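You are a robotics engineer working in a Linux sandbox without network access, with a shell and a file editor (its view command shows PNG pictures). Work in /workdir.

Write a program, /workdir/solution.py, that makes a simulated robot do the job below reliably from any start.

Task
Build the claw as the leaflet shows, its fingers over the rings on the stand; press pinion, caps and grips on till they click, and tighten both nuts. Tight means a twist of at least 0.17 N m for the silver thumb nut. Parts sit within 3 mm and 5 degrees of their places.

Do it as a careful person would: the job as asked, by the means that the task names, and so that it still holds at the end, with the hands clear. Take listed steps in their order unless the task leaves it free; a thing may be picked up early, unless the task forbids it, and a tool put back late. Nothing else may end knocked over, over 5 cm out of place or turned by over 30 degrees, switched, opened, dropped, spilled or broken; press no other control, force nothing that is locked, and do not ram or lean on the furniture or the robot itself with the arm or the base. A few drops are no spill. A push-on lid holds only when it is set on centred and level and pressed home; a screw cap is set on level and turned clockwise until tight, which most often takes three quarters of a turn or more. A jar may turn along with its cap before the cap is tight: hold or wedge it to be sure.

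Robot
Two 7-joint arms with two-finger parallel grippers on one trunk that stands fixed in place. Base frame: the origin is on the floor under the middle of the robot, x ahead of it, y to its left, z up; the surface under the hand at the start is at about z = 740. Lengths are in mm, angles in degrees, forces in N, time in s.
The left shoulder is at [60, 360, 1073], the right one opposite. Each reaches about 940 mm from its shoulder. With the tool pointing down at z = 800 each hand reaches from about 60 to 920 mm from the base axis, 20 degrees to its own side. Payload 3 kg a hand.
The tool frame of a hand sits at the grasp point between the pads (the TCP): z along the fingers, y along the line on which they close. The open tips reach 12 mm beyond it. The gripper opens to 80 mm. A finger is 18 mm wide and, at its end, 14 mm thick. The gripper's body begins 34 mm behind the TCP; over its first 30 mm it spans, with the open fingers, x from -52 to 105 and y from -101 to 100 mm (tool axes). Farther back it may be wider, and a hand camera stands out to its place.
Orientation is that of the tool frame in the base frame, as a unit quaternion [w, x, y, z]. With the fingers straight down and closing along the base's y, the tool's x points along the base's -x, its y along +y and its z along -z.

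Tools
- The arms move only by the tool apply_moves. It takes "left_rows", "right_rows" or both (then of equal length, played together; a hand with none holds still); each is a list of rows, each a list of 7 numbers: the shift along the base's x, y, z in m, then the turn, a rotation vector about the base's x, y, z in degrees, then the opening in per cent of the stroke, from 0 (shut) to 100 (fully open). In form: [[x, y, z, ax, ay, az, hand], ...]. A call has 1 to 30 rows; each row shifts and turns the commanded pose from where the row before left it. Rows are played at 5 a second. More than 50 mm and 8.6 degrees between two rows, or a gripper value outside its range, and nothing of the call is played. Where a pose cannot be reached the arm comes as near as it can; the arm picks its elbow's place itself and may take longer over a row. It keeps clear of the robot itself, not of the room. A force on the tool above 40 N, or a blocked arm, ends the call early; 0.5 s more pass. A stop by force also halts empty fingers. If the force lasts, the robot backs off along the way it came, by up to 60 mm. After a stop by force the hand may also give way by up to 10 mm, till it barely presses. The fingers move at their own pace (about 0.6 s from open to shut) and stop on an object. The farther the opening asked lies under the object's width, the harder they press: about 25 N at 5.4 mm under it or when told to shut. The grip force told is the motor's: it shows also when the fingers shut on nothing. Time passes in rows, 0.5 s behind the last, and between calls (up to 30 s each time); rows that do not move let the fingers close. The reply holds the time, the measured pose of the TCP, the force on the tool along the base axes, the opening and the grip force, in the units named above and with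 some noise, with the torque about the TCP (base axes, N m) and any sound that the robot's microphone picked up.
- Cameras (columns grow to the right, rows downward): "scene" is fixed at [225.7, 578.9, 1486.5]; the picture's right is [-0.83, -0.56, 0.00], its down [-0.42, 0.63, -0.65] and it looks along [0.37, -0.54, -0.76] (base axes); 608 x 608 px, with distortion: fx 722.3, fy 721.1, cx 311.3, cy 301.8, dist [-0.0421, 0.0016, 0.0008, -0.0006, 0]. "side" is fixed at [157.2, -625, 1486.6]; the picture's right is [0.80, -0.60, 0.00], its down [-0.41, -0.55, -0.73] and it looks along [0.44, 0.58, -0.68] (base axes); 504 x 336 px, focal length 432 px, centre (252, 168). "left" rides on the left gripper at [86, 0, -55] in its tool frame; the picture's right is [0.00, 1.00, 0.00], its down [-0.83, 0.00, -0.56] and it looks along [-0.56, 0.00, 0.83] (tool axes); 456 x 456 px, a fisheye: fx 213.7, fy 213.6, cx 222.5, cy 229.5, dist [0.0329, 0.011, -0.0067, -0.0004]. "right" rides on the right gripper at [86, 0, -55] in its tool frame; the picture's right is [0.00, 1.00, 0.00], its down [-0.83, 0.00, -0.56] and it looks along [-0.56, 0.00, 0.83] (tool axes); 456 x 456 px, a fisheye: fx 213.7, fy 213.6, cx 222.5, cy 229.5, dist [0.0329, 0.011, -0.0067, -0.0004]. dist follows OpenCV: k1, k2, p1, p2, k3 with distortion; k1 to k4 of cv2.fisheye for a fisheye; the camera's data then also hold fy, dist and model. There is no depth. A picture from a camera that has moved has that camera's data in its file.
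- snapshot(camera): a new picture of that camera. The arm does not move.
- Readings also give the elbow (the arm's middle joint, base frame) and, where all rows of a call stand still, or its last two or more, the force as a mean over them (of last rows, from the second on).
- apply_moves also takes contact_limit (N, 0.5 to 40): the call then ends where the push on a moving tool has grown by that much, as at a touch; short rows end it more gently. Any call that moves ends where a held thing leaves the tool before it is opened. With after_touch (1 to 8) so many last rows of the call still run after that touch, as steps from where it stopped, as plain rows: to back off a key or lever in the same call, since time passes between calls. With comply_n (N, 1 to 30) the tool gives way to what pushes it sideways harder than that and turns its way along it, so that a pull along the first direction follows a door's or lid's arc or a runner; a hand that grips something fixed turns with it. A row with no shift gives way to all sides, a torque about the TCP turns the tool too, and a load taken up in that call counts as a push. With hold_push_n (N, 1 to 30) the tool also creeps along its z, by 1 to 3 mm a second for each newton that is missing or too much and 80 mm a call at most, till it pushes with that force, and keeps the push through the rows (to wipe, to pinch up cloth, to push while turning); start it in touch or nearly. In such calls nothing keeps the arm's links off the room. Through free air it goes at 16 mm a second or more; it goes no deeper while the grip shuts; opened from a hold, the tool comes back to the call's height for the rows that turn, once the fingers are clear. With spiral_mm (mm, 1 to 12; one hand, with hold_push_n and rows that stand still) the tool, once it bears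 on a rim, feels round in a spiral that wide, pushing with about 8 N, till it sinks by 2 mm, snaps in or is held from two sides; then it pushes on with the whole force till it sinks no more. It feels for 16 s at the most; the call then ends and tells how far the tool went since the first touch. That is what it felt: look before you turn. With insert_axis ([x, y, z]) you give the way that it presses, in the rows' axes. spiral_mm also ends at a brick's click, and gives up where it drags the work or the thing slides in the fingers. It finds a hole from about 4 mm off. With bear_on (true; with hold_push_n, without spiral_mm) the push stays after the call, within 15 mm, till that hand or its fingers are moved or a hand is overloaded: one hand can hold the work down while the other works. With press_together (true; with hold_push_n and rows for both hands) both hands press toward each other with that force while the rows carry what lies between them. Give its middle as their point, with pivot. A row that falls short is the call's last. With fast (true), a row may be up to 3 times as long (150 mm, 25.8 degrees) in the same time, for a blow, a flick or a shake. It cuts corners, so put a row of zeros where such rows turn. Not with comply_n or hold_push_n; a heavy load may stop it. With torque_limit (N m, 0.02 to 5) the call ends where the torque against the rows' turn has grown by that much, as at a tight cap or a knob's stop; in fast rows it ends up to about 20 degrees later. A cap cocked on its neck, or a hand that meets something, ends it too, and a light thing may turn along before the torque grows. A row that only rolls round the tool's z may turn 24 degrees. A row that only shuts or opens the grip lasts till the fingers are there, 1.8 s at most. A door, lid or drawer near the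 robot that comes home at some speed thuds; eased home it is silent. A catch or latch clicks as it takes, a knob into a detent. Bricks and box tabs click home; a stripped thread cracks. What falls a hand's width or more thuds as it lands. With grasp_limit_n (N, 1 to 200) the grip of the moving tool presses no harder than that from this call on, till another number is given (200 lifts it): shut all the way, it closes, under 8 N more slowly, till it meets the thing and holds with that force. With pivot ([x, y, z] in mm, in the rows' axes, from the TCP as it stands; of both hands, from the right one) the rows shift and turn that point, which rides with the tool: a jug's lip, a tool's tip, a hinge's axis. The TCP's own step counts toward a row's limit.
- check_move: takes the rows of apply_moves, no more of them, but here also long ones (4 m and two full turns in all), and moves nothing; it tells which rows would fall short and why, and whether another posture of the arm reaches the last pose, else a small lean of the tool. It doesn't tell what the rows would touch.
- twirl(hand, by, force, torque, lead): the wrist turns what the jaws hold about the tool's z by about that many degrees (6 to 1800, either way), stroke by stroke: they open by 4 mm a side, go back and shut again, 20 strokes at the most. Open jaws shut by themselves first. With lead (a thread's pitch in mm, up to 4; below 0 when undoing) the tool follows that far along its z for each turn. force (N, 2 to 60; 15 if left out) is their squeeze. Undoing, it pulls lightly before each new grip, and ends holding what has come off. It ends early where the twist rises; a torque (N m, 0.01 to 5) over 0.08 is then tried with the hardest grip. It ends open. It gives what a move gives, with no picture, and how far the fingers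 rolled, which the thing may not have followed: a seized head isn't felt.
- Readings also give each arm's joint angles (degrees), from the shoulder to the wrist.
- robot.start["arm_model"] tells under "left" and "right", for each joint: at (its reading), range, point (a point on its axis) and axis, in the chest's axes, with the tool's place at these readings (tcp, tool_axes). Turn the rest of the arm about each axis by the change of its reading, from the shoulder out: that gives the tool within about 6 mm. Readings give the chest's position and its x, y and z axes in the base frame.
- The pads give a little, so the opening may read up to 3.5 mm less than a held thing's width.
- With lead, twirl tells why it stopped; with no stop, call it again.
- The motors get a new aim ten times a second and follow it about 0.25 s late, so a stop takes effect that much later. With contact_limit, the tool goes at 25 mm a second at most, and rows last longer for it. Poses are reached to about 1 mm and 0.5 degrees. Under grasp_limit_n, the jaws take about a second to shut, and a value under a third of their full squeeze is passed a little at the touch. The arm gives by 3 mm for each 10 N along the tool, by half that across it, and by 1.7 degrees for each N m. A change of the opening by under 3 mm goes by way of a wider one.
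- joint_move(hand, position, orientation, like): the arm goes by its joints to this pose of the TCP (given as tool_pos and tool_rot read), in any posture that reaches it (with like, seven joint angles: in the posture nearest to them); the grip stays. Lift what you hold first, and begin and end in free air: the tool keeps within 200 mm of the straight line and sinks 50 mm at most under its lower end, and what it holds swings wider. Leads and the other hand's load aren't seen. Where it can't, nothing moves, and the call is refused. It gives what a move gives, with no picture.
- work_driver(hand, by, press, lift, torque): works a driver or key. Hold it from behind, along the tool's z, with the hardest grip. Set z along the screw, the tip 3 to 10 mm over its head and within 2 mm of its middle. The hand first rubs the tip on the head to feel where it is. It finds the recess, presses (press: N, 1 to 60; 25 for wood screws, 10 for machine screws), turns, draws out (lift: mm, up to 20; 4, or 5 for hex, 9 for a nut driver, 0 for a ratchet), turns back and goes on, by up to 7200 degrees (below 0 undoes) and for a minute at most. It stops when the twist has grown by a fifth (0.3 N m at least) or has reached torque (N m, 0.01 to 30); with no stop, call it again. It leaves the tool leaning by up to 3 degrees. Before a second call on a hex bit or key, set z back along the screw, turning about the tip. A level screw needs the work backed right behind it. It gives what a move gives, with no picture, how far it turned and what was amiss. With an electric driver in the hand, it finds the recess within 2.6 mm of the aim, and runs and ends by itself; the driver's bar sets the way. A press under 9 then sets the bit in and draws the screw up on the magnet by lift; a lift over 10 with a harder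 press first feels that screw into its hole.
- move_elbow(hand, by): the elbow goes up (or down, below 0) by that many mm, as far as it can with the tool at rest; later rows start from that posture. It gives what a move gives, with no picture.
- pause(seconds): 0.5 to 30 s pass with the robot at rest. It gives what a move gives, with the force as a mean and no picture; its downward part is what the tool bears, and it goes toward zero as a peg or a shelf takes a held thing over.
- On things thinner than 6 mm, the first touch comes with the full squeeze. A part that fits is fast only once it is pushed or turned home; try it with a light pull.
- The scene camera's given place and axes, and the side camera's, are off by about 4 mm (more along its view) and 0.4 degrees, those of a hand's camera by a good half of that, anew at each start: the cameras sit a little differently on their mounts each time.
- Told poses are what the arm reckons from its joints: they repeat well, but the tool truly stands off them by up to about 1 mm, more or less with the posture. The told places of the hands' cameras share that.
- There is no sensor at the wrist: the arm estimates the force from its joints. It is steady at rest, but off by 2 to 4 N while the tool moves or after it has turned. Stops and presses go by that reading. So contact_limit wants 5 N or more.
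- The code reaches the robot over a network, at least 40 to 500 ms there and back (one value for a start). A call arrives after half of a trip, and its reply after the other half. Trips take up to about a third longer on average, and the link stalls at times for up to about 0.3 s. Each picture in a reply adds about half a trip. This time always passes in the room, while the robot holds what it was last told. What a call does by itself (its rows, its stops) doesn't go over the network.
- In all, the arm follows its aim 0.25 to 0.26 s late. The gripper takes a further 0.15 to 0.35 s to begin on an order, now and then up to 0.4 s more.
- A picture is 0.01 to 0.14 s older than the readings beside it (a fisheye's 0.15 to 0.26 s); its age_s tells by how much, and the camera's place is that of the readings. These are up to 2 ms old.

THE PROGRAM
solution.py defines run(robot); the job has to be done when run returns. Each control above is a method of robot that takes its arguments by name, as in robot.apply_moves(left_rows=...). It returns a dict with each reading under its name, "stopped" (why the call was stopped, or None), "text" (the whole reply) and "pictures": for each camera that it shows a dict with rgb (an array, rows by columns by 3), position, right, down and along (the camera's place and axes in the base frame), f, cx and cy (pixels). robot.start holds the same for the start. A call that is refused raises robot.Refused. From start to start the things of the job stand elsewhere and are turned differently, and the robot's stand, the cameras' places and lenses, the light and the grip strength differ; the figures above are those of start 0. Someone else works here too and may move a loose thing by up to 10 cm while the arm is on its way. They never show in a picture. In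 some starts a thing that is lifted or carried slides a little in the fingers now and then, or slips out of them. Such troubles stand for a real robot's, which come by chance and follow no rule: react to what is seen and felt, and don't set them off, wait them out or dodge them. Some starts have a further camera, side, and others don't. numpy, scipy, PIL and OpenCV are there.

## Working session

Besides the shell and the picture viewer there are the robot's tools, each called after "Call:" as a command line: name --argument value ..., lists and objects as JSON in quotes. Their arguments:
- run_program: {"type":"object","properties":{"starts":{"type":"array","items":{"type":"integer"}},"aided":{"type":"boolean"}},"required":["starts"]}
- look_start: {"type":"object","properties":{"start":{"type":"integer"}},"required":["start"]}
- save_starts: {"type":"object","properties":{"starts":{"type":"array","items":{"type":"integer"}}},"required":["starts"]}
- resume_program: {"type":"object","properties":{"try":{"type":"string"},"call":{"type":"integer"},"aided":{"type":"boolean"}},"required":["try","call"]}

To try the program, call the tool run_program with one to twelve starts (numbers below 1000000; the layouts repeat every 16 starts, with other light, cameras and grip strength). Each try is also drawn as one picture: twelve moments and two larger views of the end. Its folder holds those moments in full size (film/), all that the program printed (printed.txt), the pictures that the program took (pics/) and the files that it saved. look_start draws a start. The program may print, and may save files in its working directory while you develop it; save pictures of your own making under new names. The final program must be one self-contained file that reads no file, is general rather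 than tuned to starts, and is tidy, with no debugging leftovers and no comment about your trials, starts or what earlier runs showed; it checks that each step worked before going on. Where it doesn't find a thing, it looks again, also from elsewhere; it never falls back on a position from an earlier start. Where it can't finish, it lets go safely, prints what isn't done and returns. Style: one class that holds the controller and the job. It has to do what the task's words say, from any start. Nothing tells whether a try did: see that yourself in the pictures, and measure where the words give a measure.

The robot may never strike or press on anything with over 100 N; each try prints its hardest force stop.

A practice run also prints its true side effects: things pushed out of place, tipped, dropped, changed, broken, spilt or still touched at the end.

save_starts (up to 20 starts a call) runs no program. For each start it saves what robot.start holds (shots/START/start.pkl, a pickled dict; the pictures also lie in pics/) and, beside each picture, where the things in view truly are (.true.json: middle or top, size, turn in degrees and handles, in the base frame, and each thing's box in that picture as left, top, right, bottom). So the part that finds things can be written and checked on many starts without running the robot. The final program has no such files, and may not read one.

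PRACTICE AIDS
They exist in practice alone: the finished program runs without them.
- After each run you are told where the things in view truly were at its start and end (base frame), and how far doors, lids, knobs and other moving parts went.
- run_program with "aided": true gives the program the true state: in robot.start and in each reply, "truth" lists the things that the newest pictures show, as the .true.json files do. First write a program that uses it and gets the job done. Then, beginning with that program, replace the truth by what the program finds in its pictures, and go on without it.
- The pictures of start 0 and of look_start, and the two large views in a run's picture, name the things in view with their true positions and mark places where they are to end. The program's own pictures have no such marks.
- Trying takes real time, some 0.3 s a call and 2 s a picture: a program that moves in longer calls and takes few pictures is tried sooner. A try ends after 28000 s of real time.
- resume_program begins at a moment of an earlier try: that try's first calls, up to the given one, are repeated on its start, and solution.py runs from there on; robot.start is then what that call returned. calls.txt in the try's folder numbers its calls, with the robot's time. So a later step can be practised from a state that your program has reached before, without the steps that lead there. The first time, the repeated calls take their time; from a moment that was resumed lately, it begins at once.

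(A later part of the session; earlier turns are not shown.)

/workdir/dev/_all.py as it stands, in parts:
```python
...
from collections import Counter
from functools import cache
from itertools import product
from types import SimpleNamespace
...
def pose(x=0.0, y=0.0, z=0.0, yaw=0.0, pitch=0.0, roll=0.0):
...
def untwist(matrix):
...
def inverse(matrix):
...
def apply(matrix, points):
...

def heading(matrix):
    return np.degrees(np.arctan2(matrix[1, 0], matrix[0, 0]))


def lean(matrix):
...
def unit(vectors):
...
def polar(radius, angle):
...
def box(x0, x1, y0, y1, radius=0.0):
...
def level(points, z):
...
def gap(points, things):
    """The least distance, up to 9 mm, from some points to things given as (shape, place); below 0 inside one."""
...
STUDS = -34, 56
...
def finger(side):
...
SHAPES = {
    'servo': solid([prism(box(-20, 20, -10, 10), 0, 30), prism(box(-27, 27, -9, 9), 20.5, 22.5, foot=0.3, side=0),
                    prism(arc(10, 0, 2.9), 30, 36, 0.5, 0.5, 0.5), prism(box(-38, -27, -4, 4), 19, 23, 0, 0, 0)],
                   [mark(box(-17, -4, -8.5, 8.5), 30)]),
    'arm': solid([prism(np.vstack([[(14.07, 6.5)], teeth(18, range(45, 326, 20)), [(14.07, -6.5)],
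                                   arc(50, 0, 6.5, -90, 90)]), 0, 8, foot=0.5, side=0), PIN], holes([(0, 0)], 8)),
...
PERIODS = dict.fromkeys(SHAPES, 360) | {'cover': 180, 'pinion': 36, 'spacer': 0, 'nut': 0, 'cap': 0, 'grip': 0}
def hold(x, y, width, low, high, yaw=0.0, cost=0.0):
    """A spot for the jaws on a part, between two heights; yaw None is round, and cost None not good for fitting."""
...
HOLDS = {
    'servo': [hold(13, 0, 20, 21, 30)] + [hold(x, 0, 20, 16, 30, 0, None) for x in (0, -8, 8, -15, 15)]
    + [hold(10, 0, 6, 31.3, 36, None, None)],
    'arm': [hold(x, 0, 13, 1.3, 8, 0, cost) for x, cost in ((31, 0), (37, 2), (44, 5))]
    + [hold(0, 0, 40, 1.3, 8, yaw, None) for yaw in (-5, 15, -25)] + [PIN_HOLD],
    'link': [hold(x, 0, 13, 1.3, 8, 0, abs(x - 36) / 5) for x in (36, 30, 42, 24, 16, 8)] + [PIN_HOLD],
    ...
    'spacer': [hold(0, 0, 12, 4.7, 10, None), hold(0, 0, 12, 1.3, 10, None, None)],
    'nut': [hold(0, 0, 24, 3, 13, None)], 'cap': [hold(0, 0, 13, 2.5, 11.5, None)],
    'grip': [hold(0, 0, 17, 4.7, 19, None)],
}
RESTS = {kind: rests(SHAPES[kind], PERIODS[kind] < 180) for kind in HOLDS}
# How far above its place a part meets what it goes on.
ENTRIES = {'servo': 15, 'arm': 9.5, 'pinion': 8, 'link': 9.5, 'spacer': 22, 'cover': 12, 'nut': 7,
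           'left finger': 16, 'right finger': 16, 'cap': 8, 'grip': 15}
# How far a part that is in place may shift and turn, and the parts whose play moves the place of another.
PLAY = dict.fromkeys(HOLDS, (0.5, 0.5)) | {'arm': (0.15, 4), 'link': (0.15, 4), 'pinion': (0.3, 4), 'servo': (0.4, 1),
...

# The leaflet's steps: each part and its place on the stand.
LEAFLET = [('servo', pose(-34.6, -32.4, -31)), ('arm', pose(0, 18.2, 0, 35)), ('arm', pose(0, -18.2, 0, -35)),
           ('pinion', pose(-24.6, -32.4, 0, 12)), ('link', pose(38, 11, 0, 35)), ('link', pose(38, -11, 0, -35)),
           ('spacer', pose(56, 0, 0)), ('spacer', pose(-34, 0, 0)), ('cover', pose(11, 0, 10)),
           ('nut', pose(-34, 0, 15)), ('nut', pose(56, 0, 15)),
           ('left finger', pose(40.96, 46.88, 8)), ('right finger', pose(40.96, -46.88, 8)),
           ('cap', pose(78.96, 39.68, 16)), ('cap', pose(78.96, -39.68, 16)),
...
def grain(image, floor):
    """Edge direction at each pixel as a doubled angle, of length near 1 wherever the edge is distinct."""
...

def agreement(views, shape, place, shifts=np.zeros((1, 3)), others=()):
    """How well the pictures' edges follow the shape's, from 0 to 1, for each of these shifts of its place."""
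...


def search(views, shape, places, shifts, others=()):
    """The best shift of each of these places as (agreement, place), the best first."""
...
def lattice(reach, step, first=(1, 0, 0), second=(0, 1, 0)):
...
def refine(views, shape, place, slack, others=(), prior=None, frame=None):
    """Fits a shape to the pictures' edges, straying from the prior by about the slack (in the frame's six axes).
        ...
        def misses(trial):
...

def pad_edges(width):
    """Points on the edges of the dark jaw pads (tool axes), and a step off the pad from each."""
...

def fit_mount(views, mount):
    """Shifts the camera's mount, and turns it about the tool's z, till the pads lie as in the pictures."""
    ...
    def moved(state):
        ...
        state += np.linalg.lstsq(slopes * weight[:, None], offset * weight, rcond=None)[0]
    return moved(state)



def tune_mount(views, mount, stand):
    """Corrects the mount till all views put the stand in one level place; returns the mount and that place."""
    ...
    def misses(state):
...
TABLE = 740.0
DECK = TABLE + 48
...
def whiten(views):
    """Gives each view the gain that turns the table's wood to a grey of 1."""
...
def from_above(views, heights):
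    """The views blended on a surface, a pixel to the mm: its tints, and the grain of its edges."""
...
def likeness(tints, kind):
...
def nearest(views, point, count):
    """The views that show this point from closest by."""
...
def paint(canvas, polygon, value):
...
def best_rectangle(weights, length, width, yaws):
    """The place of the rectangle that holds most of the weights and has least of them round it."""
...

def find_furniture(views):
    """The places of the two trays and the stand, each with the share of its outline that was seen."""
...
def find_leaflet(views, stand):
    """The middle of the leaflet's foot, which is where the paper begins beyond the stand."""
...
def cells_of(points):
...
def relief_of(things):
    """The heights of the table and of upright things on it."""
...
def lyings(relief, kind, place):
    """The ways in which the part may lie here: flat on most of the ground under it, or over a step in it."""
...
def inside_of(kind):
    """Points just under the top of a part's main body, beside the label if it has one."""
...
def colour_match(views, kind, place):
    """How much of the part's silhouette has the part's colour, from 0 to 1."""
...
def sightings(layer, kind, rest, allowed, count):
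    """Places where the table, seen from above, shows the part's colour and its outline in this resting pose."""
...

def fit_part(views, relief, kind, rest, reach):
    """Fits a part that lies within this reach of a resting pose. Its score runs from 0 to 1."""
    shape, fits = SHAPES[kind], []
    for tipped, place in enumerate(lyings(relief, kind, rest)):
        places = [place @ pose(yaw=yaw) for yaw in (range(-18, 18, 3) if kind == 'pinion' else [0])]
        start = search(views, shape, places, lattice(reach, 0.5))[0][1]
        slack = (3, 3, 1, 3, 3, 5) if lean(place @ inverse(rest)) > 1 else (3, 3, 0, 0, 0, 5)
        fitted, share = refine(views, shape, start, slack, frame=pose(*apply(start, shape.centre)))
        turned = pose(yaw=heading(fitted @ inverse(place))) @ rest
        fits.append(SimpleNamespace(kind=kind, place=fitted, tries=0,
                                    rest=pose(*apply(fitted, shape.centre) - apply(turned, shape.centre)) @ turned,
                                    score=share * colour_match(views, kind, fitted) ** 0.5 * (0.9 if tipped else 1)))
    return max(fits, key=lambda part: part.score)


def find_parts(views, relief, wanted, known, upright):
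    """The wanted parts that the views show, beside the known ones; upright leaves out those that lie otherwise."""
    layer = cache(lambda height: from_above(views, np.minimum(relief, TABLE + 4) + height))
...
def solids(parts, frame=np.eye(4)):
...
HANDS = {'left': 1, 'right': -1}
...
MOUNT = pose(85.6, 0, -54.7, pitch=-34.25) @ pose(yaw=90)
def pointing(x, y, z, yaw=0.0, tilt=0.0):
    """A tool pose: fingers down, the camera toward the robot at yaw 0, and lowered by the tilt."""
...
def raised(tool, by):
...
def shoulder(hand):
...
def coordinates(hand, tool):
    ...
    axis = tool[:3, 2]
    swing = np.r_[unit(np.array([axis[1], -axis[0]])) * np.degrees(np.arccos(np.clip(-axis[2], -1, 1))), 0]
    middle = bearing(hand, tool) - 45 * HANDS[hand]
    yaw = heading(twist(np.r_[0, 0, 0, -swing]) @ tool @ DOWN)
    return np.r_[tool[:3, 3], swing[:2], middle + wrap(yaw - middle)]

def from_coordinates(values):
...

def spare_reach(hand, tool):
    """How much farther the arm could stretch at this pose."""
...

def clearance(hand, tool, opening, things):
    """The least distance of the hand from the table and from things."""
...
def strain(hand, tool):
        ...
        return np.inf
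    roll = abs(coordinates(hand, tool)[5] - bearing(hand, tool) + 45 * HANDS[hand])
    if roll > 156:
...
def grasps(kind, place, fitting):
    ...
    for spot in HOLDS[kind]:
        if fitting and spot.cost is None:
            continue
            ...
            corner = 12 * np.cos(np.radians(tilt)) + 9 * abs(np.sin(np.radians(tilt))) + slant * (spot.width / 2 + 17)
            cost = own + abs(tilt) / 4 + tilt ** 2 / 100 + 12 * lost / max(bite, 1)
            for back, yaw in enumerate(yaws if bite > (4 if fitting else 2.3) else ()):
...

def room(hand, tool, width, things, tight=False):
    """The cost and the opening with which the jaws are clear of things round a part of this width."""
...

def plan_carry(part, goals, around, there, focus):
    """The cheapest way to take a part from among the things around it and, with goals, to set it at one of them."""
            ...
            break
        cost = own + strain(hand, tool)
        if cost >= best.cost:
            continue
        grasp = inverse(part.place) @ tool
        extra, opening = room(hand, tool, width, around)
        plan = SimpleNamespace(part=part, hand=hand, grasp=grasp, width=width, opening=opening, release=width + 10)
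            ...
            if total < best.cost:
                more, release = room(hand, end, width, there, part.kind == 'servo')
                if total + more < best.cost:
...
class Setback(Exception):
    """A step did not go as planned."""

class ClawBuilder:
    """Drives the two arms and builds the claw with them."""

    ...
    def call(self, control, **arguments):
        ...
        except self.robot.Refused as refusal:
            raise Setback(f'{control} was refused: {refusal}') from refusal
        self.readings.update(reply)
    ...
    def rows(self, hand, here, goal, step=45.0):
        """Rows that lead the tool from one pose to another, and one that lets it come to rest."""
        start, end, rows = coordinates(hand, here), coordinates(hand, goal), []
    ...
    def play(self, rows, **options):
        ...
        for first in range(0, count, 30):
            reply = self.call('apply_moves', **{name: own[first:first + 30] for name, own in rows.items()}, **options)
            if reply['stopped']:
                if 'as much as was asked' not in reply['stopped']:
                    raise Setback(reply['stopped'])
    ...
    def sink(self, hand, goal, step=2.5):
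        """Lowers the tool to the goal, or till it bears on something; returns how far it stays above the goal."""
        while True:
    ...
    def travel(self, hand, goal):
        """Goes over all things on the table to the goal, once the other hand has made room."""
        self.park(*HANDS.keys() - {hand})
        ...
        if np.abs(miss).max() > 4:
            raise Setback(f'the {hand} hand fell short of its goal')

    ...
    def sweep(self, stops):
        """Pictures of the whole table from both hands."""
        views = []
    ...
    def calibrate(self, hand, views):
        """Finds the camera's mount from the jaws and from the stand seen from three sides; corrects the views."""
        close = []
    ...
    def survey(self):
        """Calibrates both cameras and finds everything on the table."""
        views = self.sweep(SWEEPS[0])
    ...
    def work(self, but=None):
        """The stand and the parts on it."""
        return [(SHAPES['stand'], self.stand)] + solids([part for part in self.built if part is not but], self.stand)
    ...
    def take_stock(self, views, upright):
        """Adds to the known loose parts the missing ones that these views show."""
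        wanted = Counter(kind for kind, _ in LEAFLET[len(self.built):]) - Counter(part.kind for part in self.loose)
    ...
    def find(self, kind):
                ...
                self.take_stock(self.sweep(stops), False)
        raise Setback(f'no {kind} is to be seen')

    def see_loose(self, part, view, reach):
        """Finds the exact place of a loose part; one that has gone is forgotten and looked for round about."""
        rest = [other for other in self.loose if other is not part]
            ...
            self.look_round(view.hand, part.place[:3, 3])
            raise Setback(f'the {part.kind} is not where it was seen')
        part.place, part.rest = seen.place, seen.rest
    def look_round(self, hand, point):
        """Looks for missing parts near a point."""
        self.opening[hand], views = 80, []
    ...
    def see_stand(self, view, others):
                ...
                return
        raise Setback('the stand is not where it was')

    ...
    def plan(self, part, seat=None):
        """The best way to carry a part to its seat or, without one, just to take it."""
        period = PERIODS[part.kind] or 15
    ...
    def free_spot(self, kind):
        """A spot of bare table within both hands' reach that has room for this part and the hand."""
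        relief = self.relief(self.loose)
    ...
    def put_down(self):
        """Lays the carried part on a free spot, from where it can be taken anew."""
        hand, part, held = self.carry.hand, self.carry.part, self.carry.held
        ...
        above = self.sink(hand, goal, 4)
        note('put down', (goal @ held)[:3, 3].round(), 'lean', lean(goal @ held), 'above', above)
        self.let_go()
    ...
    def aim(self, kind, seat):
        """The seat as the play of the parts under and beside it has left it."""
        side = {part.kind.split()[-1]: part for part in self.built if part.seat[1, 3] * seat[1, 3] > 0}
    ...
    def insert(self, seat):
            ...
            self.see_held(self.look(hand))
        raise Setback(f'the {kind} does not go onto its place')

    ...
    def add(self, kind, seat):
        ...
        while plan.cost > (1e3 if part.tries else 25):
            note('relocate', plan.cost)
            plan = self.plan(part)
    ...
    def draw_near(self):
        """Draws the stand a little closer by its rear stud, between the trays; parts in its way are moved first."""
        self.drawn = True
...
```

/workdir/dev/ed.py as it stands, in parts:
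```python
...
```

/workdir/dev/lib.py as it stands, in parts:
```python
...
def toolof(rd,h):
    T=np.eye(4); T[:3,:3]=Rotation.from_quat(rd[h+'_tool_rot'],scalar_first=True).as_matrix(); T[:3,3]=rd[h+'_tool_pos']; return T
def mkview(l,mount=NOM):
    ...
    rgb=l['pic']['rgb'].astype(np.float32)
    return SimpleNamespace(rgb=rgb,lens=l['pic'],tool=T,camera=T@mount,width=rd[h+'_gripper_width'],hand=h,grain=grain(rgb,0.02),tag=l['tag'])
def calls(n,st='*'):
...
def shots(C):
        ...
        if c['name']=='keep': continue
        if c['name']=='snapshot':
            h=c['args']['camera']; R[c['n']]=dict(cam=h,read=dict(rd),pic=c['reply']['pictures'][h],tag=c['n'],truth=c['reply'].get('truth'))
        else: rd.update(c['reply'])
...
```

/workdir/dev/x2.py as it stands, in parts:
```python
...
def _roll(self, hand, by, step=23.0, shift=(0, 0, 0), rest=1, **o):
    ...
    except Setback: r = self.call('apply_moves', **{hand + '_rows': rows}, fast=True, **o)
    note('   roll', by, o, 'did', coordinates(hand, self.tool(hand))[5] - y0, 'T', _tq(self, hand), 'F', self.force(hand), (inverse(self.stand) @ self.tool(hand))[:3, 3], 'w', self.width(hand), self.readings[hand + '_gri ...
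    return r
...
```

```bash
cd /workdir/dev && cp -r ../src /workdir/dev/src_v1
python - <<'EOF'
from ed import *
# ---- geometry / kit
redef(A,'rests','''
def rests(shape, rolls, two_faced):
    """The poses in which a shape lies still on level ground, its centre over the origin; upright first."""
    faces = ConvexHull(shape.points - shape.centre).equations
    feet = -faces[:, :3] * faces[:, 3:]
    stable = faces[((feet @ faces[:, :3].T + faces[:, 3]).max(1) < 0.02) & ~(two_faced & (faces[:, 2] > 0.9))]
    found = [pose(*-shape.centre[:2])]
    for x, y, z, depth in stable[np.argsort(-stable[:, 3])]:
        tip, way = np.degrees(np.arccos(np.clip(-z, -1, 1))), 0 if rolls else np.degrees(np.arctan2(y, x))
        rest = pose(z=-depth, yaw=way, pitch=tip) @ pose(yaw=-way) @ pose(*-shape.centre)
        if -depth < 22 and all(lean(rest @ inverse(other)) > 12 for other in found):
            found.append(rest)
    return found
''')
sub(B,"rests(SHAPES[kind], PERIODS[kind] < 180)","rests(SHAPES[kind], PERIODS[kind] < 180, kind in ('spacer', 'cover'))")
sub(B,"    + [hold(10, 0, 6, 31.3, 36, None, None)],","    + [hold(10, 0, 6, 31.3, 36, None, None), hold(0, 0, 40, 1.3, 12, 90, None)],")
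sub(B,"hold(0, 0, 24, 3, 13, None)","hold(0, 0, 24, 4.5, 13, None)")
s=open(B).read(); a=s.index("# How far a part that is in place may shift"); b=s.index("# The leaflet's steps")
s=s[:a]+'''# How far a part that is in place may shift, rise and turn, and the parts whose play moves the place of another.
FINGERS = 'left finger', 'right finger'
PLAY = (dict.fromkeys(HOLDS, (0.5, 0, 0.5)) | dict.fromkeys(('arm', 'link'), (0.15, 0, 4))
        | dict.fromkeys(FINGERS, (1, 0, 1.5)) | {'pinion': (0.3, 0, 4), 'servo': (0.4, 0, 1), 'nut': (0.2, 2, 0)})
SUPPORTS = {'arm': ('arm',), 'pinion': ('servo', 'arm'), 'cap': FINGERS, 'grip': FINGERS}
PRESSED = 'pinion', 'cap', 'grip'
# How far above its place a part is let go: the jaws have no room beside a spacer there, and a nut meets its thread.
RELEASES = dict.fromkeys(HOLDS, 0) | {'spacer': 4.5, 'nut': 5}
# Where a part that does not go on is tried next: ahead of the aim, beside it, and turned by so many of its steps.
FEELS = [(0, 0, 0), (0.9, 0, 1), (-0.9, 0, -1), (0, 0.9, -0.5), (0, -0.9, 0.5), (1.8, 0, 0), (-1.8, 0, 0)]
TURNS = {'pinion': 6, 'arm': 1.5}

'''+s[b:]
s=s.rstrip('\n')+'''


def swung(part, angle):
    """The place on the stand of an arm, a link or a finger when the claw has swung by this angle."""
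    if part.kind not in FINGERS:
        return part.seat @ pose(yaw=angle)
    line = 35 * np.sign(part.seat[1, 3])
    return pose(*polar(50, line + angle) - polar(50, line)) @ part.seat


def swing(part):
    """The angle by which an arm, a link or a finger has swung off its place."""
    if part.kind not in FINGERS:
        return heading(inverse(part.seat) @ part.place)
    line = 35 * np.sign(part.seat[1, 3])
    x, y = polar(50, line) + apply(part.place - part.seat, (70, 0, 0))[:2]
    return np.degrees(np.arctan2(y, x)) - line


'''
open(B,'w').write(s)
sub(C,"    return moved(state)\n\n\n\n","    return moved(state)\n\n\n")

# ---- table
redef(D,'fit_part','''
def fit_part(views, relief, kind, rest, reach):
    """Fits a part that lies within this reach of a resting pose. Its score runs from 0 to 1."""
    shape, fits = SHAPES[kind], []
    turn = 5 if PERIODS[kind] or abs(rest[2, 2]) < 0.99 else 0
    for tipped, place in enumerate(lyings(relief, kind, rest)):
        places = [place @ pose(yaw=yaw) for yaw in (range(-18, 18, 3) if kind == 'pinion' else [0])]
        start = search(views, shape, places, lattice(reach, 0.5))[0][1]
        slack = (3, 3, 0.5, 2, 2, turn) if lean(place @ inverse(rest)) > 1 else (3, 3, 0, 0, 0, turn)
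        fitted, share = refine(views, shape, start, slack, frame=pose(*apply(start, shape.centre)))
        turned = pose(yaw=heading(fitted @ inverse(place))) @ rest
        fits.append(SimpleNamespace(kind=kind, place=fitted, share=share * (0.9 if tipped else 1), moves=0,
                                    rest=pose(*apply(fitted, shape.centre) - apply(turned, shape.centre)) @ turned))
    part = max(fits, key=lambda fit: fit.share)
    part.score = part.share * colour_match(views, kind, part.place) ** 0.5 * (1 if lean(rest) < 1 else 0.8)
    return part
''')
redef(D,'find_parts','''
def find_parts(views, relief, wanted, floor, upright):
    """All that may be a wanted part on ground of about this height; upright leaves out those that lie otherwise."""
    layer = cache(lambda height: from_above(views, np.clip(relief, floor, floor + 4) + height))
    allowed, found = (relief >= floor) & (relief < floor + 12.3), []
    for kind, count in wanted.items():
        for rest in RESTS[kind][:1 if upright else None]:
            for place in sightings(layer, kind, rest, allowed, count + 4):
                close = nearest(views, apply(place, SHAPES[kind].centre) + (0, 0, floor), 4)
                close = [view for view in close if view.hand == close[0].hand]
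                found.append(fit_part(close[:3], relief, kind, place, 2.5))
    return found
''')

# ---- robot
redef(R,'clearance','''
def clearance(hand, tool, things, width=70, margin=10, spare=0.5):
    """The least distance from the table and from things of a hand whose jaws shut by the margin onto this width."""
    wrist = np.r_[88 * unit(apply(inverse(tool), shoulder(hand))[:2]), -207]
    palm = np.vstack([apply(tool, PALM), WRIST + apply(tool, wrist)])
    height = palm[:, 2].min() - TABLE
    if height < 0:
        return height
    jaw = JAW * (1 + (spare - 0.5) / 9, 1, 1)
    jaw[:, 1] += width / 2 + np.interp(JAW[:, 1], (0, 14), (1.7, margin / 2 + spare))
    return min(height, gap(np.vstack([apply(tool, jaw), apply(tool, jaw * (1, -1, 1)), palm]), things))
''')
redef(R,'room','''
def room(hand, tool, width, things, choices):
    """The cost and the opening with which the jaws are clear of things round a part of this width."""
    fitting = [np.inf, None]
    for cost, margin, spare, due in choices[-1:] + choices[:-1]:
        if clearance(hand, tool, things, width, margin, spare) > due:
            if fitting[1]:
                return cost, width + margin
            fitting = cost, width + margin
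        elif not fitting[1]:
            break
    return fitting
''')
sub(R,'def room(','''# Ways for the jaws to stand round a part, the tightest last: cost, margin, room to spare and the clearance due.
TAKING = [(0, 10, 2.5, 0.9), (1, 6, 2.5, 0.9), (5, 3.6, 2.5, 0.9), (8, 6, 0.5, 0.9), (12, 3.6, 0.5, 0.9)]
LEAVING = [(0, 10, 0.5, 0.9), (2, 6, 0.5, 0.9), (6, 3.6, 0.5, 0.9)]
BRUSHING = [(2, 2.4, 0.5, -1.5)]


def room(''')
sub(R,"def plan_carry(part, goals, around, there, focus):","def plan_carry(part, goals, around, there, focus, misses):")
sub(R,"        cost = own + strain(hand, tool)\n","        cost = own + strain(hand, tool) + 15 * sum(alike(tool, miss) for miss in misses)\n")
sub(R,"room(hand, tool, width, around)","room(hand, tool, width, around, TAKING)")
sub(R,"room(hand, end, width, there, part.kind == 'servo')","room(hand, end, width, there, LEAVING + BRUSHING * (part.kind == 'servo'))")
sub(R,"def plan_carry(",'''def alike(tool, other):
    """Whether two tool poses put the jaws in much the same place."""
    return np.linalg.norm(apply(tool - other, (0, 0, 10))) < 6 and abs(tool[:3, 1] @ other[:3, 1]) > 0.9


def plan_carry(''')
sub(R,"abs(tilt) / 4 + tilt ** 2 / 100","abs(tilt) / 4 + tilt / 10 + tilt ** 2 / 100")
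EOF
python - <<'EOF'
import pickle,numpy as np
FF=pickle.load(open('/workdir/dev/ff.pkl','rb'))
for st,(F,L) in FF.items(): print(st,{k:round(v[1],2) for k,v in F.items()},(np.linalg.inv(F['stand'][0])@L)[:2,3].round())
EOF
```

```text
0 {'blue tray': np.float64(0.7), 'dark tray': np.float64(0.66), 'stand': np.float64(0.63)} [197. -13.]
1 {'blue tray': np.float64(0.61), 'dark tray': np.float64(0.56), 'stand': np.float64(0.61)} [208. -51.]
2 {'blue tray': np.float64(0.67), 'dark tray': np.float64(0.53), 'stand': np.float64(0.54)} [199.  46.]
3 {'blue tray': np.float64(0.63), 'dark tray': np.float64(0.59), 'stand': np.float64(0.59)} [210. -24.]
4 {'blue tray': np.float64(0.65), 'dark tray': np.float64(0.67), 'stand': np.float64(0.61)} [199.  22.]
5 {'blue tray': np.float64(0.65), 'dark tray': np.float64(0.66), 'stand': np.float64(0.48)} [219.  15.]
6 {'blue tray': np.float64(0.6), 'dark tray': np.float64(0.56), 'stand': np.float64(0.43)} [194.  13.]
7 {'blue tray': np.float64(0.66), 'dark tray': np.float64(0.62), 'stand': np.float64(0.61)} [218.  35.]
8 {'blue tray': np.float64(0.6), 'dark tray': np.float64(0.54), 'stand': np.float64(0.58)} [203. -40.]
9 {'blue tray': np.float64(0.63), 'dark tray': np.float64(0.56), 'stand': np.float64(0.49)} [216.  -2.]
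10 {'blue tray': np.float64(0.68), 'dark tray': np.float64(0.6), 'stand': np.float64(0.57)} [197.   3.]
11 {'blue tray': np.float64(0.59), 'dark tray': np.float64(0.51), 'stand': np.float64(0.56)} [202. -59.]
```

```bash
cd /workdir/dev && python - <<'EOF'
from ed import *
redef(R,'room','''
def room(hand, tool, width, things, choices):
    """The cost and the opening with which the jaws are clear of things round a part of this width."""
    def clear(choice):
        return clearance(hand, tool, things, width, *choice[1:3]) > choice[3]

    if not clear(choices[-1]):
        return np.inf, None
    cost, margin, _, _ = next(filter(clear, choices))
    return cost, width + margin
''')
s=open(R).read().rstrip('\n')+'''


def plan_reach(place, yaws):
    """The hand and the tool pose that most easily bring the fingertips to this place, at one of these yaws."""
    tools = [(tilt / 3, hand, raised(place @ pointing(0, 0, 0, yaw, tilt) @ pose(z=-12), tilt / 6))
             for hand, yaw, tilt in product(HANDS, yaws, (0, 9, 18))]
    return min(tools, key=lambda item: item[0] + strain(*item[1:]))[1:]


'''
open(R,'w').write(s)
EOF
cat > ../src/f_job.py <<'EOF'
# ---------------------------------------------------------------- the job

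TRANSIT = DECK + 75
DRAW = 40
# A nut's thread pitch, the wrist's turn in one stroke, and the twist in N m to which it is tightened.
PITCH, STROKE, TIGHT = 0.8, 240, 0.27
# The share of a thing's outline that has to show for it to count as seen.
SEEN = 0.28
# Where the left hand stops to look at the table, with the right one 480 mm beside it.
SWEEPS = [[(505, 360), (645, 360), (780, 360), (780, 120), (645, 120), (505, 120)],
          [(x, y) for y, row in ((0, 1), (240, -1), (480, 1)) for x in (430, 575, 720)[::row]]]


class Setback(Exception):
    """A step did not go as planned."""


class ClawBuilder:
    """Drives the two arms and builds the claw with them."""

    def __init__(self, robot):
        self.robot = robot
        self.readings = dict(robot.start)
        self.mount = dict.fromkeys(HANDS, MOUNT)
        self.offset = dict.fromkeys(HANDS, np.zeros(3))
        self.opening = {hand: self.width(hand) for hand in HANDS}
        self.push = dict.fromkeys(HANDS, 0.0)
        self.wood = {}
        self.stand = self.leaflet = self.carry = None
        self.trays, self.loose, self.built, self.misses, self.doubts = [], [], [], [], []
        self.clicked = self.drawn = self.done = False

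    # ------------------------------------------------------------ readings and moves

    def call(self, control, **arguments):
        try:
            reply = getattr(self.robot, control)(**arguments)
        except self.robot.Refused as refusal:
            raise Setback(f'{control} was refused: {refusal}') from refusal
        self.readings.update(reply)
        self.clicked |= 'snap' in str(reply.get('heard'))
        return reply

    def tool(self, hand):
        matrix = pose(*self.readings[hand + '_tool_pos'] + self.offset[hand])
        matrix[:3, :3] = Rotation.from_quat(np.roll(self.readings[hand + '_tool_rot'], -1)).as_matrix()
        return matrix

    def width(self, hand):
        return self.readings[hand + '_gripper_width']

    def row(self, hand, shift=(0, 0, 0), turn=(0, 0, 0)):
        return np.r_[np.divide(shift, 1000), turn, np.clip(self.opening[hand] / 0.8, 0, 100)].tolist()

    def rows(self, hand, here, goal, step=45.0):
        """Rows that lead the tool from one pose to another, and one that lets it come to rest."""
        start, end, rows = coordinates(hand, here), coordinates(hand, goal), []
        count = int(max(np.linalg.norm((end - start)[:3]) / step, np.linalg.norm((end - start)[3:]) / 8)) + 1
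        for values in np.linspace(start, end, count + 1)[1:]:
            there = from_coordinates(values)
            turn = untwist(there @ inverse(here))[3:]
            parts = int(np.linalg.norm(turn) / 8.55) + 1
            rows += [self.row(hand, (there - here)[:3, 3] / parts, turn / parts)] * parts
            here = there
        return rows + [self.row(hand)]

    def play(self, rows, **options):
        """Plays each hand's rows together; returns whether a limit that was asked for ended them."""
        count = max(map(len, rows.values()))
        rows = {hand + '_rows': own + [self.row(hand)] * (count - len(own)) for hand, own in rows.items()}
        for first in range(0, count, 30):
            batch = {name: own[first:first + 30] for name, own in rows.items()}
            stopped = self.call('apply_moves', **batch, **options)['stopped']
            if stopped and 'as much as was asked' not in stopped:
                raise Setback(stopped)
            if stopped:
                return True
        return False

    def move(self, hand, *goals, step=45.0, rest=2, **options):
        """Leads the tool through the goals, taking back the push that the last move has left."""
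        starts, self.push[hand] = (raised(self.tool(hand), -self.push[hand]),) + goals, 0.0
        rows = [row for here, goal in zip(starts, goals) for row in self.rows(hand, here, goal, step)]
        return self.play({hand: rows + [self.row(hand)] * rest}, **options)

    def sink(self, hand, goal, step=2.5):
        """Lowers the tool to the goal, or till it bears on something; returns how far it stays above the goal."""
        while True:
            before = self.tool(hand)[2, 3]
            stopped = self.move(hand, goal, step=step, rest=1, contact_limit=14)
            above = self.tool(hand)[2, 3] - goal[2, 3]
            if not stopped or above < 1 or before - self.tool(hand)[2, 3] < 1:
                self.push[hand] = above if above > 0.7 and not stopped else 0.0
                return above
            goal = raised(self.tool(hand), -above)

    def steer(self, hand, goal, height, share=0.6):
        """A pose at this height over the goal. It mends just a share of the tool's miss, as short moves overshoot."""
        return pose(*(raised(goal, height) - self.tool(hand))[:3, 3] * (share, share, 1)) @ self.tool(hand)

    def roll(self, hand, by, shift=(0, 0, 0), step=23.0, **options):
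        """Turns the upright tool about its own axis, clockwise below 0."""
        count = int(abs(by) / step) + 1
        rows = [self.row(hand, np.divide(shift, count), (0, 0, by / count))] * count
        return self.play({hand: rows + [self.row(hand)] * 2}, **options)

    def jaws(self, hand, opening, squeeze=200):
        self.opening[hand] = opening
        self.play({hand: [self.row(hand)] * 2}, grasp_limit_n=squeeze)

    def let_go(self, hand, opening=0.0):
        """Eases the push, opens the jaws and lifts them clear."""
        self.carry = None
        if self.push[hand] > 1.3:
            self.move(hand, raised(self.tool(hand), -0.5), rest=0)
        self.jaws(hand, max(opening, self.width(hand) + 3.3))
        self.move(hand, raised(self.tool(hand), 12), raised(self.tool(hand), 45), step=12)

    def travel(self, hand, goal):
        """Goes over all things on the table to the goal, once the other hand has made room."""
        self.park(*HANDS.keys() - {hand})
        self.move(hand, *self.way(hand, goal))
        if np.abs(untwist(inverse(goal) @ self.tool(hand))).max() > 4:
            raise Setback(f'the {hand} hand fell short of its goal')

    def way(self, hand, goal):
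        """Poses that lead up, across and down to the goal, clear of the leaflet."""
        up, over = (raised(tool, max(TRANSIT - tool[2, 3], 0)) for tool in (self.tool(hand), goal))
        between = map(from_coordinates, np.linspace(coordinates(hand, up), coordinates(hand, over), 16))
        if not self.leaflet or min(clearance(hand, raised(tool, -20), [self.leaflet]) for tool in between) > 5:
            return [up, over, goal]
        back = [pose(min(self.leaflet[1][0, 3] - 110 - tool[0, 3], 0)) @ tool for tool in (up, over)]
        return [up, *back, over, goal]

    def park(self, hand):
        goal = pointing(480, 410 * HANDS[hand], 1000)
        if np.linalg.norm((goal - self.tool(hand))[:3, 3]) > 60:
            self.move(hand, *self.way(hand, goal)[:-1], rest=0)

    def unwind(self, hand):
        """Gives an arm whose shoulder has wound itself up its first posture back."""
        if abs(self.readings[hand + '_joint angles'][2]) > 80:
            self.travel(hand, pointing(570, 220 * HANDS[hand], 1020))
            note('unwind', self.readings[hand + '_joint angles'])
            self.call('joint_move', hand=hand, position=list(self.readings[hand + '_tool_pos']),
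                      orientation=list(self.readings[hand + '_tool_rot']),
                      like=list(self.robot.start[hand + '_joint angles']))
            note('unwound', self.readings[hand + '_joint angles'])

    # ------------------------------------------------------------ looking over the table

    def look(self, hand):
        lens = self.call('snapshot', camera=hand)['pictures'][hand]
        rgb, tool = lens['rgb'].astype(np.float32), self.tool(hand)
        return SimpleNamespace(rgb=rgb, grain=grain(rgb, 0.02), lens=lens, hand=hand, tool=tool,
                               camera=tool @ self.mount[hand], width=self.width(hand), wood=self.wood.get(hand))

    def sweep(self, stops):
        """Pictures of the whole table from both hands."""
        views = []
        for hand in HANDS:
            self.park(hand)
        self.opening = dict.fromkeys(HANDS, 80)
        for x, y in stops:
            goals = {'left': pointing(x, y, TABLE + 195), 'right': pointing(x, y - 480, TABLE + 195)}
            self.play({hand: self.rows(hand, self.tool(hand), goals[hand]) + [self.row(hand)] * 2 for hand in HANDS})
            views += [self.look(hand) for hand in HANDS]
        return views

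    def overlooks(self, hand):
        """Close pictures of the stand from three sides, each taken when it is asked for."""
        for yaw in (0, -80, -160):
            self.opening[hand] = 80
            self.travel(hand, in_reach(hand, self.stand @ pointing(70 + 0.42 * yaw, 0, 76, yaw * HANDS[hand])))
            yield self.look(hand)

    def calibrate(self, hand, views):
        """Finds the camera's mount from the jaws and from the stand seen from three sides; corrects the views."""
        close, mount = list(self.overlooks(hand)), self.mount[hand]
        self.see_stand(close[0])
        for _ in range(2):
            mount, stand = tune_mount(close, fit_mount(views + close, mount), self.stand)
        shift = np.array([0, 0, DECK - stand[2, 3]])
        self.mount[hand], self.offset[hand], self.stand = mount, self.offset[hand] + shift, pose(*shift) @ stand
        note('mount', hand, untwist(inverse(MOUNT) @ mount), 'stand', stand[:3, 3])
        for view in views + close:
            view.tool = pose(*shift) @ view.tool
            view.camera = view.tool @ mount
        note('agreement', [round(agreement([view], SHAPES['stand'], self.stand)[0], 2) for view in close])

    def survey(self):
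        """Calibrates both cameras and finds everything on the table."""
        views = []
        for stops in SWEEPS:
            views += self.sweep(stops)
            whiten(views)
            own = {hand: [view for view in views if view.hand == hand] for hand in HANDS}
            for hand in HANDS:
                self.mount[hand], self.wood[hand] = fit_mount(own[hand], MOUNT), own[hand][0].wood
            for view in views:
                view.camera = view.tool @ self.mount[view.hand]
            self.stand, share = find_stand(views, find_trays(views))
            if share > SEEN:
                break
        else:
            raise Setback('the stand is not to be seen')
        for hand in HANDS:
            self.calibrate(hand, own[hand])
        self.trays = find_trays(views)
        self.leaflet = SHAPES['leaflet'], find_leaflet(views, self.stand) @ pose(roll=90)
        keep('setup', (self.mount, self.offset, self.wood, self.stand, [place for _, place in self.trays], self.leaflet[1]))
        self.take_stock(views, upright=True)

    def work(self, but=None):
        """The stand and the parts on it."""
        return [(SHAPES['stand'], self.stand)] + solids([part for part in self.built if part is not but], self.stand)

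    def relief(self, parts=()):
        relief = relief_of(self.trays + self.work() + solids(parts))
        paint(relief, apply(self.leaflet[1] @ pose(roll=-90), level(box(0, 400, -215, 215), 0)), TABLE + 250)
        return relief

    def missing(self):
        return Counter(kind for kind, _ in LEAFLET[len(self.built):]) - Counter(part.kind for part in self.loose)

    def take_stock(self, views, floor=TABLE, upright=False):
        """Adds to the known loose parts the missing ones that these views show."""
        found = find_parts(views, self.relief(), self.missing(), floor, upright)
        note('stock', dict(self.missing()) if self.loose else '', floor)
        for part in found:
            part.score *= 0.5 ** sum(other.kind == part.kind and distance(other.place, part.place) < 6
                                     for other in self.doubts)
        for part in sorted(found, key=lambda part: -part.score * len(SHAPES[part.kind].points) ** 0.25):
            apart = gap(apply(part.place, inside_of(part.kind)), solids(self.loose) + self.work()[1:]) > 0
            if apart and part.score > 0.15 and part.kind in self.missing():
                self.loose.append(part)
                note('  found', part.kind, part.place[:3, 3].round(), part.share, part.score, 'lean', lean(part.place)) if not upright or part.score < 0.3 or lean(part.place) > 1 else 0

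    def look_round(self, hand, point):
        """Looks for missing parts near a point."""
        views = []
        for x, y in ((70, -35), (20, 35)):
            self.travel(hand, in_reach(hand, pointing(min(point[0] + x, 780), point[1] + y, TABLE + 180)))
            views.append(self.look(hand))
        self.take_stock(views)

    def find(self, kind):
        """The loose parts of this kind; where none is known, it looks over the table again, and then on the stand."""
        def known():
            return [part for part in self.loose if part.kind == kind]

        for stops in SWEEPS:
            if not known():
                self.take_stock(self.sweep(stops))
        views = [] if known() else list(self.overlooks(self.nearer_hand()))
        for floor in (TABLE + 12, DECK - 1, DECK + 7, DECK + 14):
            if not known():
                self.take_stock(views, floor)
        if not known():
            self.doubts = []
            raise Setback(f'no {kind} is to be seen')
        return known()

    def nearer_hand(self):
        return 'left' if self.stand[1, 3] > 0 else 'right'

    # ------------------------------------------------------------ looking closely

    def see_loose(self, part, view, reach):
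        """Finds the exact place of a loose part; one that has gone is forgotten and looked for round about."""
        seen = fit_part([view], self.relief(), part.kind, part.rest, reach)
        note('  loose', untwist(inverse(part.place) @ seen.place), seen.share, seen.score)
        keep('loose', (part.kind, seen.place, seen.share))
        if seen.share < (0.7 if part.kind == 'pinion' else 1) * SEEN:
            self.loose = [other for other in self.loose if other is not part]
            self.doubts.append(part)
            self.look_round(view.hand, part.place[:3, 3])
            raise Setback(f'the {part.kind} is not where it was seen')
        before, part.place, part.rest = part.place, seen.place, seen.rest
        if distance(before, part.place) > 3.5 or lean(inverse(before) @ part.place) > 9:
            raise Setback(f'the {part.kind} lies otherwise than it seemed')

    def see_held(self, view):
        """Finds where the carried part sits in the jaws, between which it may have slid and tipped."""
        kind, held = self.carry.part.kind, self.carry.held
        seen, share = fit_held(view, kind, held)
        note('  held', untwist(seen @ inverse(held)), share, 'w', view.width)
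        keep('held', (kind, view.tool @ held, view.tool @ seen, share))
        if share < 0.7 * SEEN or abs(view.width + 1 - self.carry.width) > 2.5:
            raise Setback(f'the {kind} has shifted in the jaws')
        return seen

    def see_stand(self, view, others=()):
        """Finds the exact place of the stand; if it has been moved far, it is looked for on the whole table."""
        shape, others = SHAPES['stand'], self.work()[1:] + list(others)
        for shifts, yaws in (([0], [0]), ((-9, 0, 9), range(-6, 7))):
            places = [self.stand @ pose(x, y, 0, yaw) for x, y, yaw in product(shifts, shifts, yaws)]
            place = search([view], shape, places, lattice(4.5, 0.5), others)[0][1]
            place, share = refine([view], shape, place, (2, 2, 0.3, 0, 0, 1), others, raised(place, DECK - place[2, 3]))
            note('  stand', untwist(inverse(self.stand) @ place)[[0, 1, 5]], 'z', place[2, 3] - DECK, share)
            if share > SEEN:
                self.stand = place
                keep('stand', place)
                return
        place, share = find_stand(self.sweep(SWEEPS[0]), self.trays)
        if share > SEEN:
            self.stand = place
        raise Setback('the stand is not where it was')

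    def see_built(self, view, part, others=()):
        """Finds how a part on the stand lies within its play; returns whether it was seen."""
        (shift, rise, turn), shape = PLAY[part.kind], SHAPES[part.kind]
        others = self.work(part)[1:] + list(others)
        for reach in (5,) if self.carry else (5, 30):
            places = [self.stand @ place for place in leeway(part, reach)]
            start = search([view], shape, places, lattice(2 * shift, 0.5), others)[0][1]
            prior = min(places, key=lambda place: np.linalg.norm(untwist(inverse(place) @ start)))
            seen, share = refine([view], shape, start, (shift, shift, rise, 0, 0, turn), others, prior)
            note('  built', part.kind, untwist(inverse(self.stand @ part.seat) @ seen)[[0, 1, 2, 5]], share)
            keep('built', (part.kind, seen, share))
            if share > SEEN:
                part.place = inverse(self.stand) @ seen
                return True
        return False

    # ------------------------------------------------------------ carrying

    def plan(self, part, seat=None):
        """The best way to carry a part to its seat or, without one, just to take it."""
        period = PERIODS[part.kind] or 15
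        goals = {} if seat is None else {turn: self.stand @ seat @ pose(yaw=turn) for turn in range(0, 360, period)}
        there = [self.leaflet] + self.work()
        around = there + self.trays + solids([other for other in self.loose if distance(other.place, part.place) < 260])
        return plan_carry(part, goals, around, there, apply(self.stand, (60, 0, 0)), self.misses)

    def pick(self, plan):
        """Looks at the part from two heights, takes it and lifts it."""
        if plan.cost == np.inf or plan.part.moves > 8:
            raise Setback('the jaws find no good hold on the part')
        hand, part = plan.hand, plan.part
        note('pick', part.kind, hand, 'cost', plan.cost, 'at', part.place[:3, 3].round(), 'grasp', plan.grasp[:3, 3].round(1), 'tool', coordinates(hand, part.place @ plan.grasp)[3:].round(), 'open', plan.opening - plan.width, plan.release - plan.width)
        self.unwind(hand)
        self.opening[hand] = plan.opening
        self.misses.append(part.place @ plan.grasp)
        self.travel(hand, raised(part.place @ plan.grasp, 65))
        self.misses.pop()
        self.see_loose(part, self.look(hand), 6)
        self.move(hand, raised(part.place @ plan.grasp, 22), step=20)
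        self.see_loose(part, self.look(hand), 2)
        goal = part.place @ plan.grasp
        self.misses.append(goal)
        if self.sink(hand, goal, 5) > 2:
            raise Setback(f'the jaws met something beside the {part.kind}')
        self.jaws(hand, 0)
        x, _, z = (inverse(self.tool(hand)) @ goal)[:3, 3]
        note('  shut', untwist(inverse(self.tool(hand)) @ goal), 'w', self.width(hand))
        if abs(self.width(hand) + 1 - plan.width) > 2.5:
            raise Setback(f'the jaws did not shut on the {part.kind}')
        self.misses.pop()
        self.loose = [other for other in self.loose if other is not part]
        self.carry, plan.held = plan, pose(x, 0, z) @ inverse(plan.grasp)
        self.move(hand, raised(self.tool(hand), 25), step=10, rest=0)

    def free_spot(self, kind):
        """A spot of bare table within both hands' reach that has room for this part and the hand."""
        relief, side = self.relief(self.loose), HANDS[self.carry.hand]
        for tool in self.misses:
            relief[cells_of(tool[:3, 3])] = DECK
        radius = np.linalg.norm((SHAPES[kind].points - SHAPES[kind].centre)[:, :2], axis=1).max()
        spots = level(np.mgrid[390:601:5, -150:301:5].reshape(2, -1).T * (1, side), TABLE)
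        bare, low = (ndimage.distance_transform_edt(relief < TABLE + rise)[cells_of(spots)] for rise in (1, 30))
        away = np.linalg.norm(spots - (470, 20 * side, TABLE), axis=1)
        return spots[np.argmax(np.minimum(bare - radius, 35) + np.minimum(low - radius, 120) / 2 - away / 20)]

    def put_down(self):
        """Lays the carried part on a free spot, from where it can be taken anew."""
        hand, part, held, width = self.carry.hand, self.carry.part, self.carry.held, self.carry.width
        seat = next(seat for kind, seat in LEAFLET[len(self.built):] if kind == part.kind)
        goal = plan_rest(hand, part.kind, held, width, self.free_spot(part.kind), heading(self.stand @ seat))
        self.misses.append(goal)
        self.travel(hand, raised(goal, 40))
        above = self.sink(hand, goal, 5)
        note('put down', (goal @ held)[:3, 3].round(), 'lean', lean(goal @ held), 'above', above)
        if above > 7:
            raise Setback(f'the {part.kind} met something on its way down')
        self.misses.pop()
        part.place = part.rest = pose(*(goal @ held)[:2, 3], TABLE, heading(goal @ held))
        part.moves += 1
        self.loose.append(part)
        self.let_go(hand, width + 10)

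    def draw_near(self):
        """Draws the stand a little closer by its rear stud, between the trays; parts in its way are moved first."""
        foot = level(SHAPES['stand'].prisms[1].points, -44)
        goal = max((self.stand @ pose(*polar(-DRAW, angle)) for angle in (0, -10, 10, -20, 20)),
                   key=lambda place: min(gap(apply(place, foot), self.trays), 4))
        for part in list(self.loose):
            if gap(apply(part.place, SHAPES[part.kind].points), [(SHAPES['stand'], goal)]) < 9:
                self.pick(self.plan(part))
                self.put_down()
        hand = self.nearer_hand()
        grasp = pointing(STUDS[0], 0, 28.5 if self.built else 15, -90 * HANDS[hand])
        opening = self.opening[hand] = 32 if self.built else 16
        self.travel(hand, raised(self.stand @ grasp, 35))
        self.see_stand(self.look(hand))
        if self.sink(hand, self.stand @ grasp, 5) > 2:
            raise Setback('the jaws met something beside the stud')
        self.jaws(hand, 0)
        self.drawn = True
        self.move(hand, goal @ grasp, step=4)
        note('drawn', (goal - self.stand)[:3, 3], self.width(hand))
        self.stand = goal
        self.let_go(hand, opening)
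        self.see_stand(self.look(hand))

    # ------------------------------------------------------------ fitting

    def aim(self, kind, seat):
        """The seat as the play of the parts under and beside it has left it."""
        side = {part.kind.split()[-1]: part for part in self.built if part.seat[1, 3] * seat[1, 3] > 0}
        moved = {name: part.place @ inverse(part.seat) for name, part in side.items()}
        if kind == 'arm' and self.built[-1].kind == 'arm':
            return seat @ pose(yaw=-swing(self.built[-1]) / 2)
        if kind == 'pinion':
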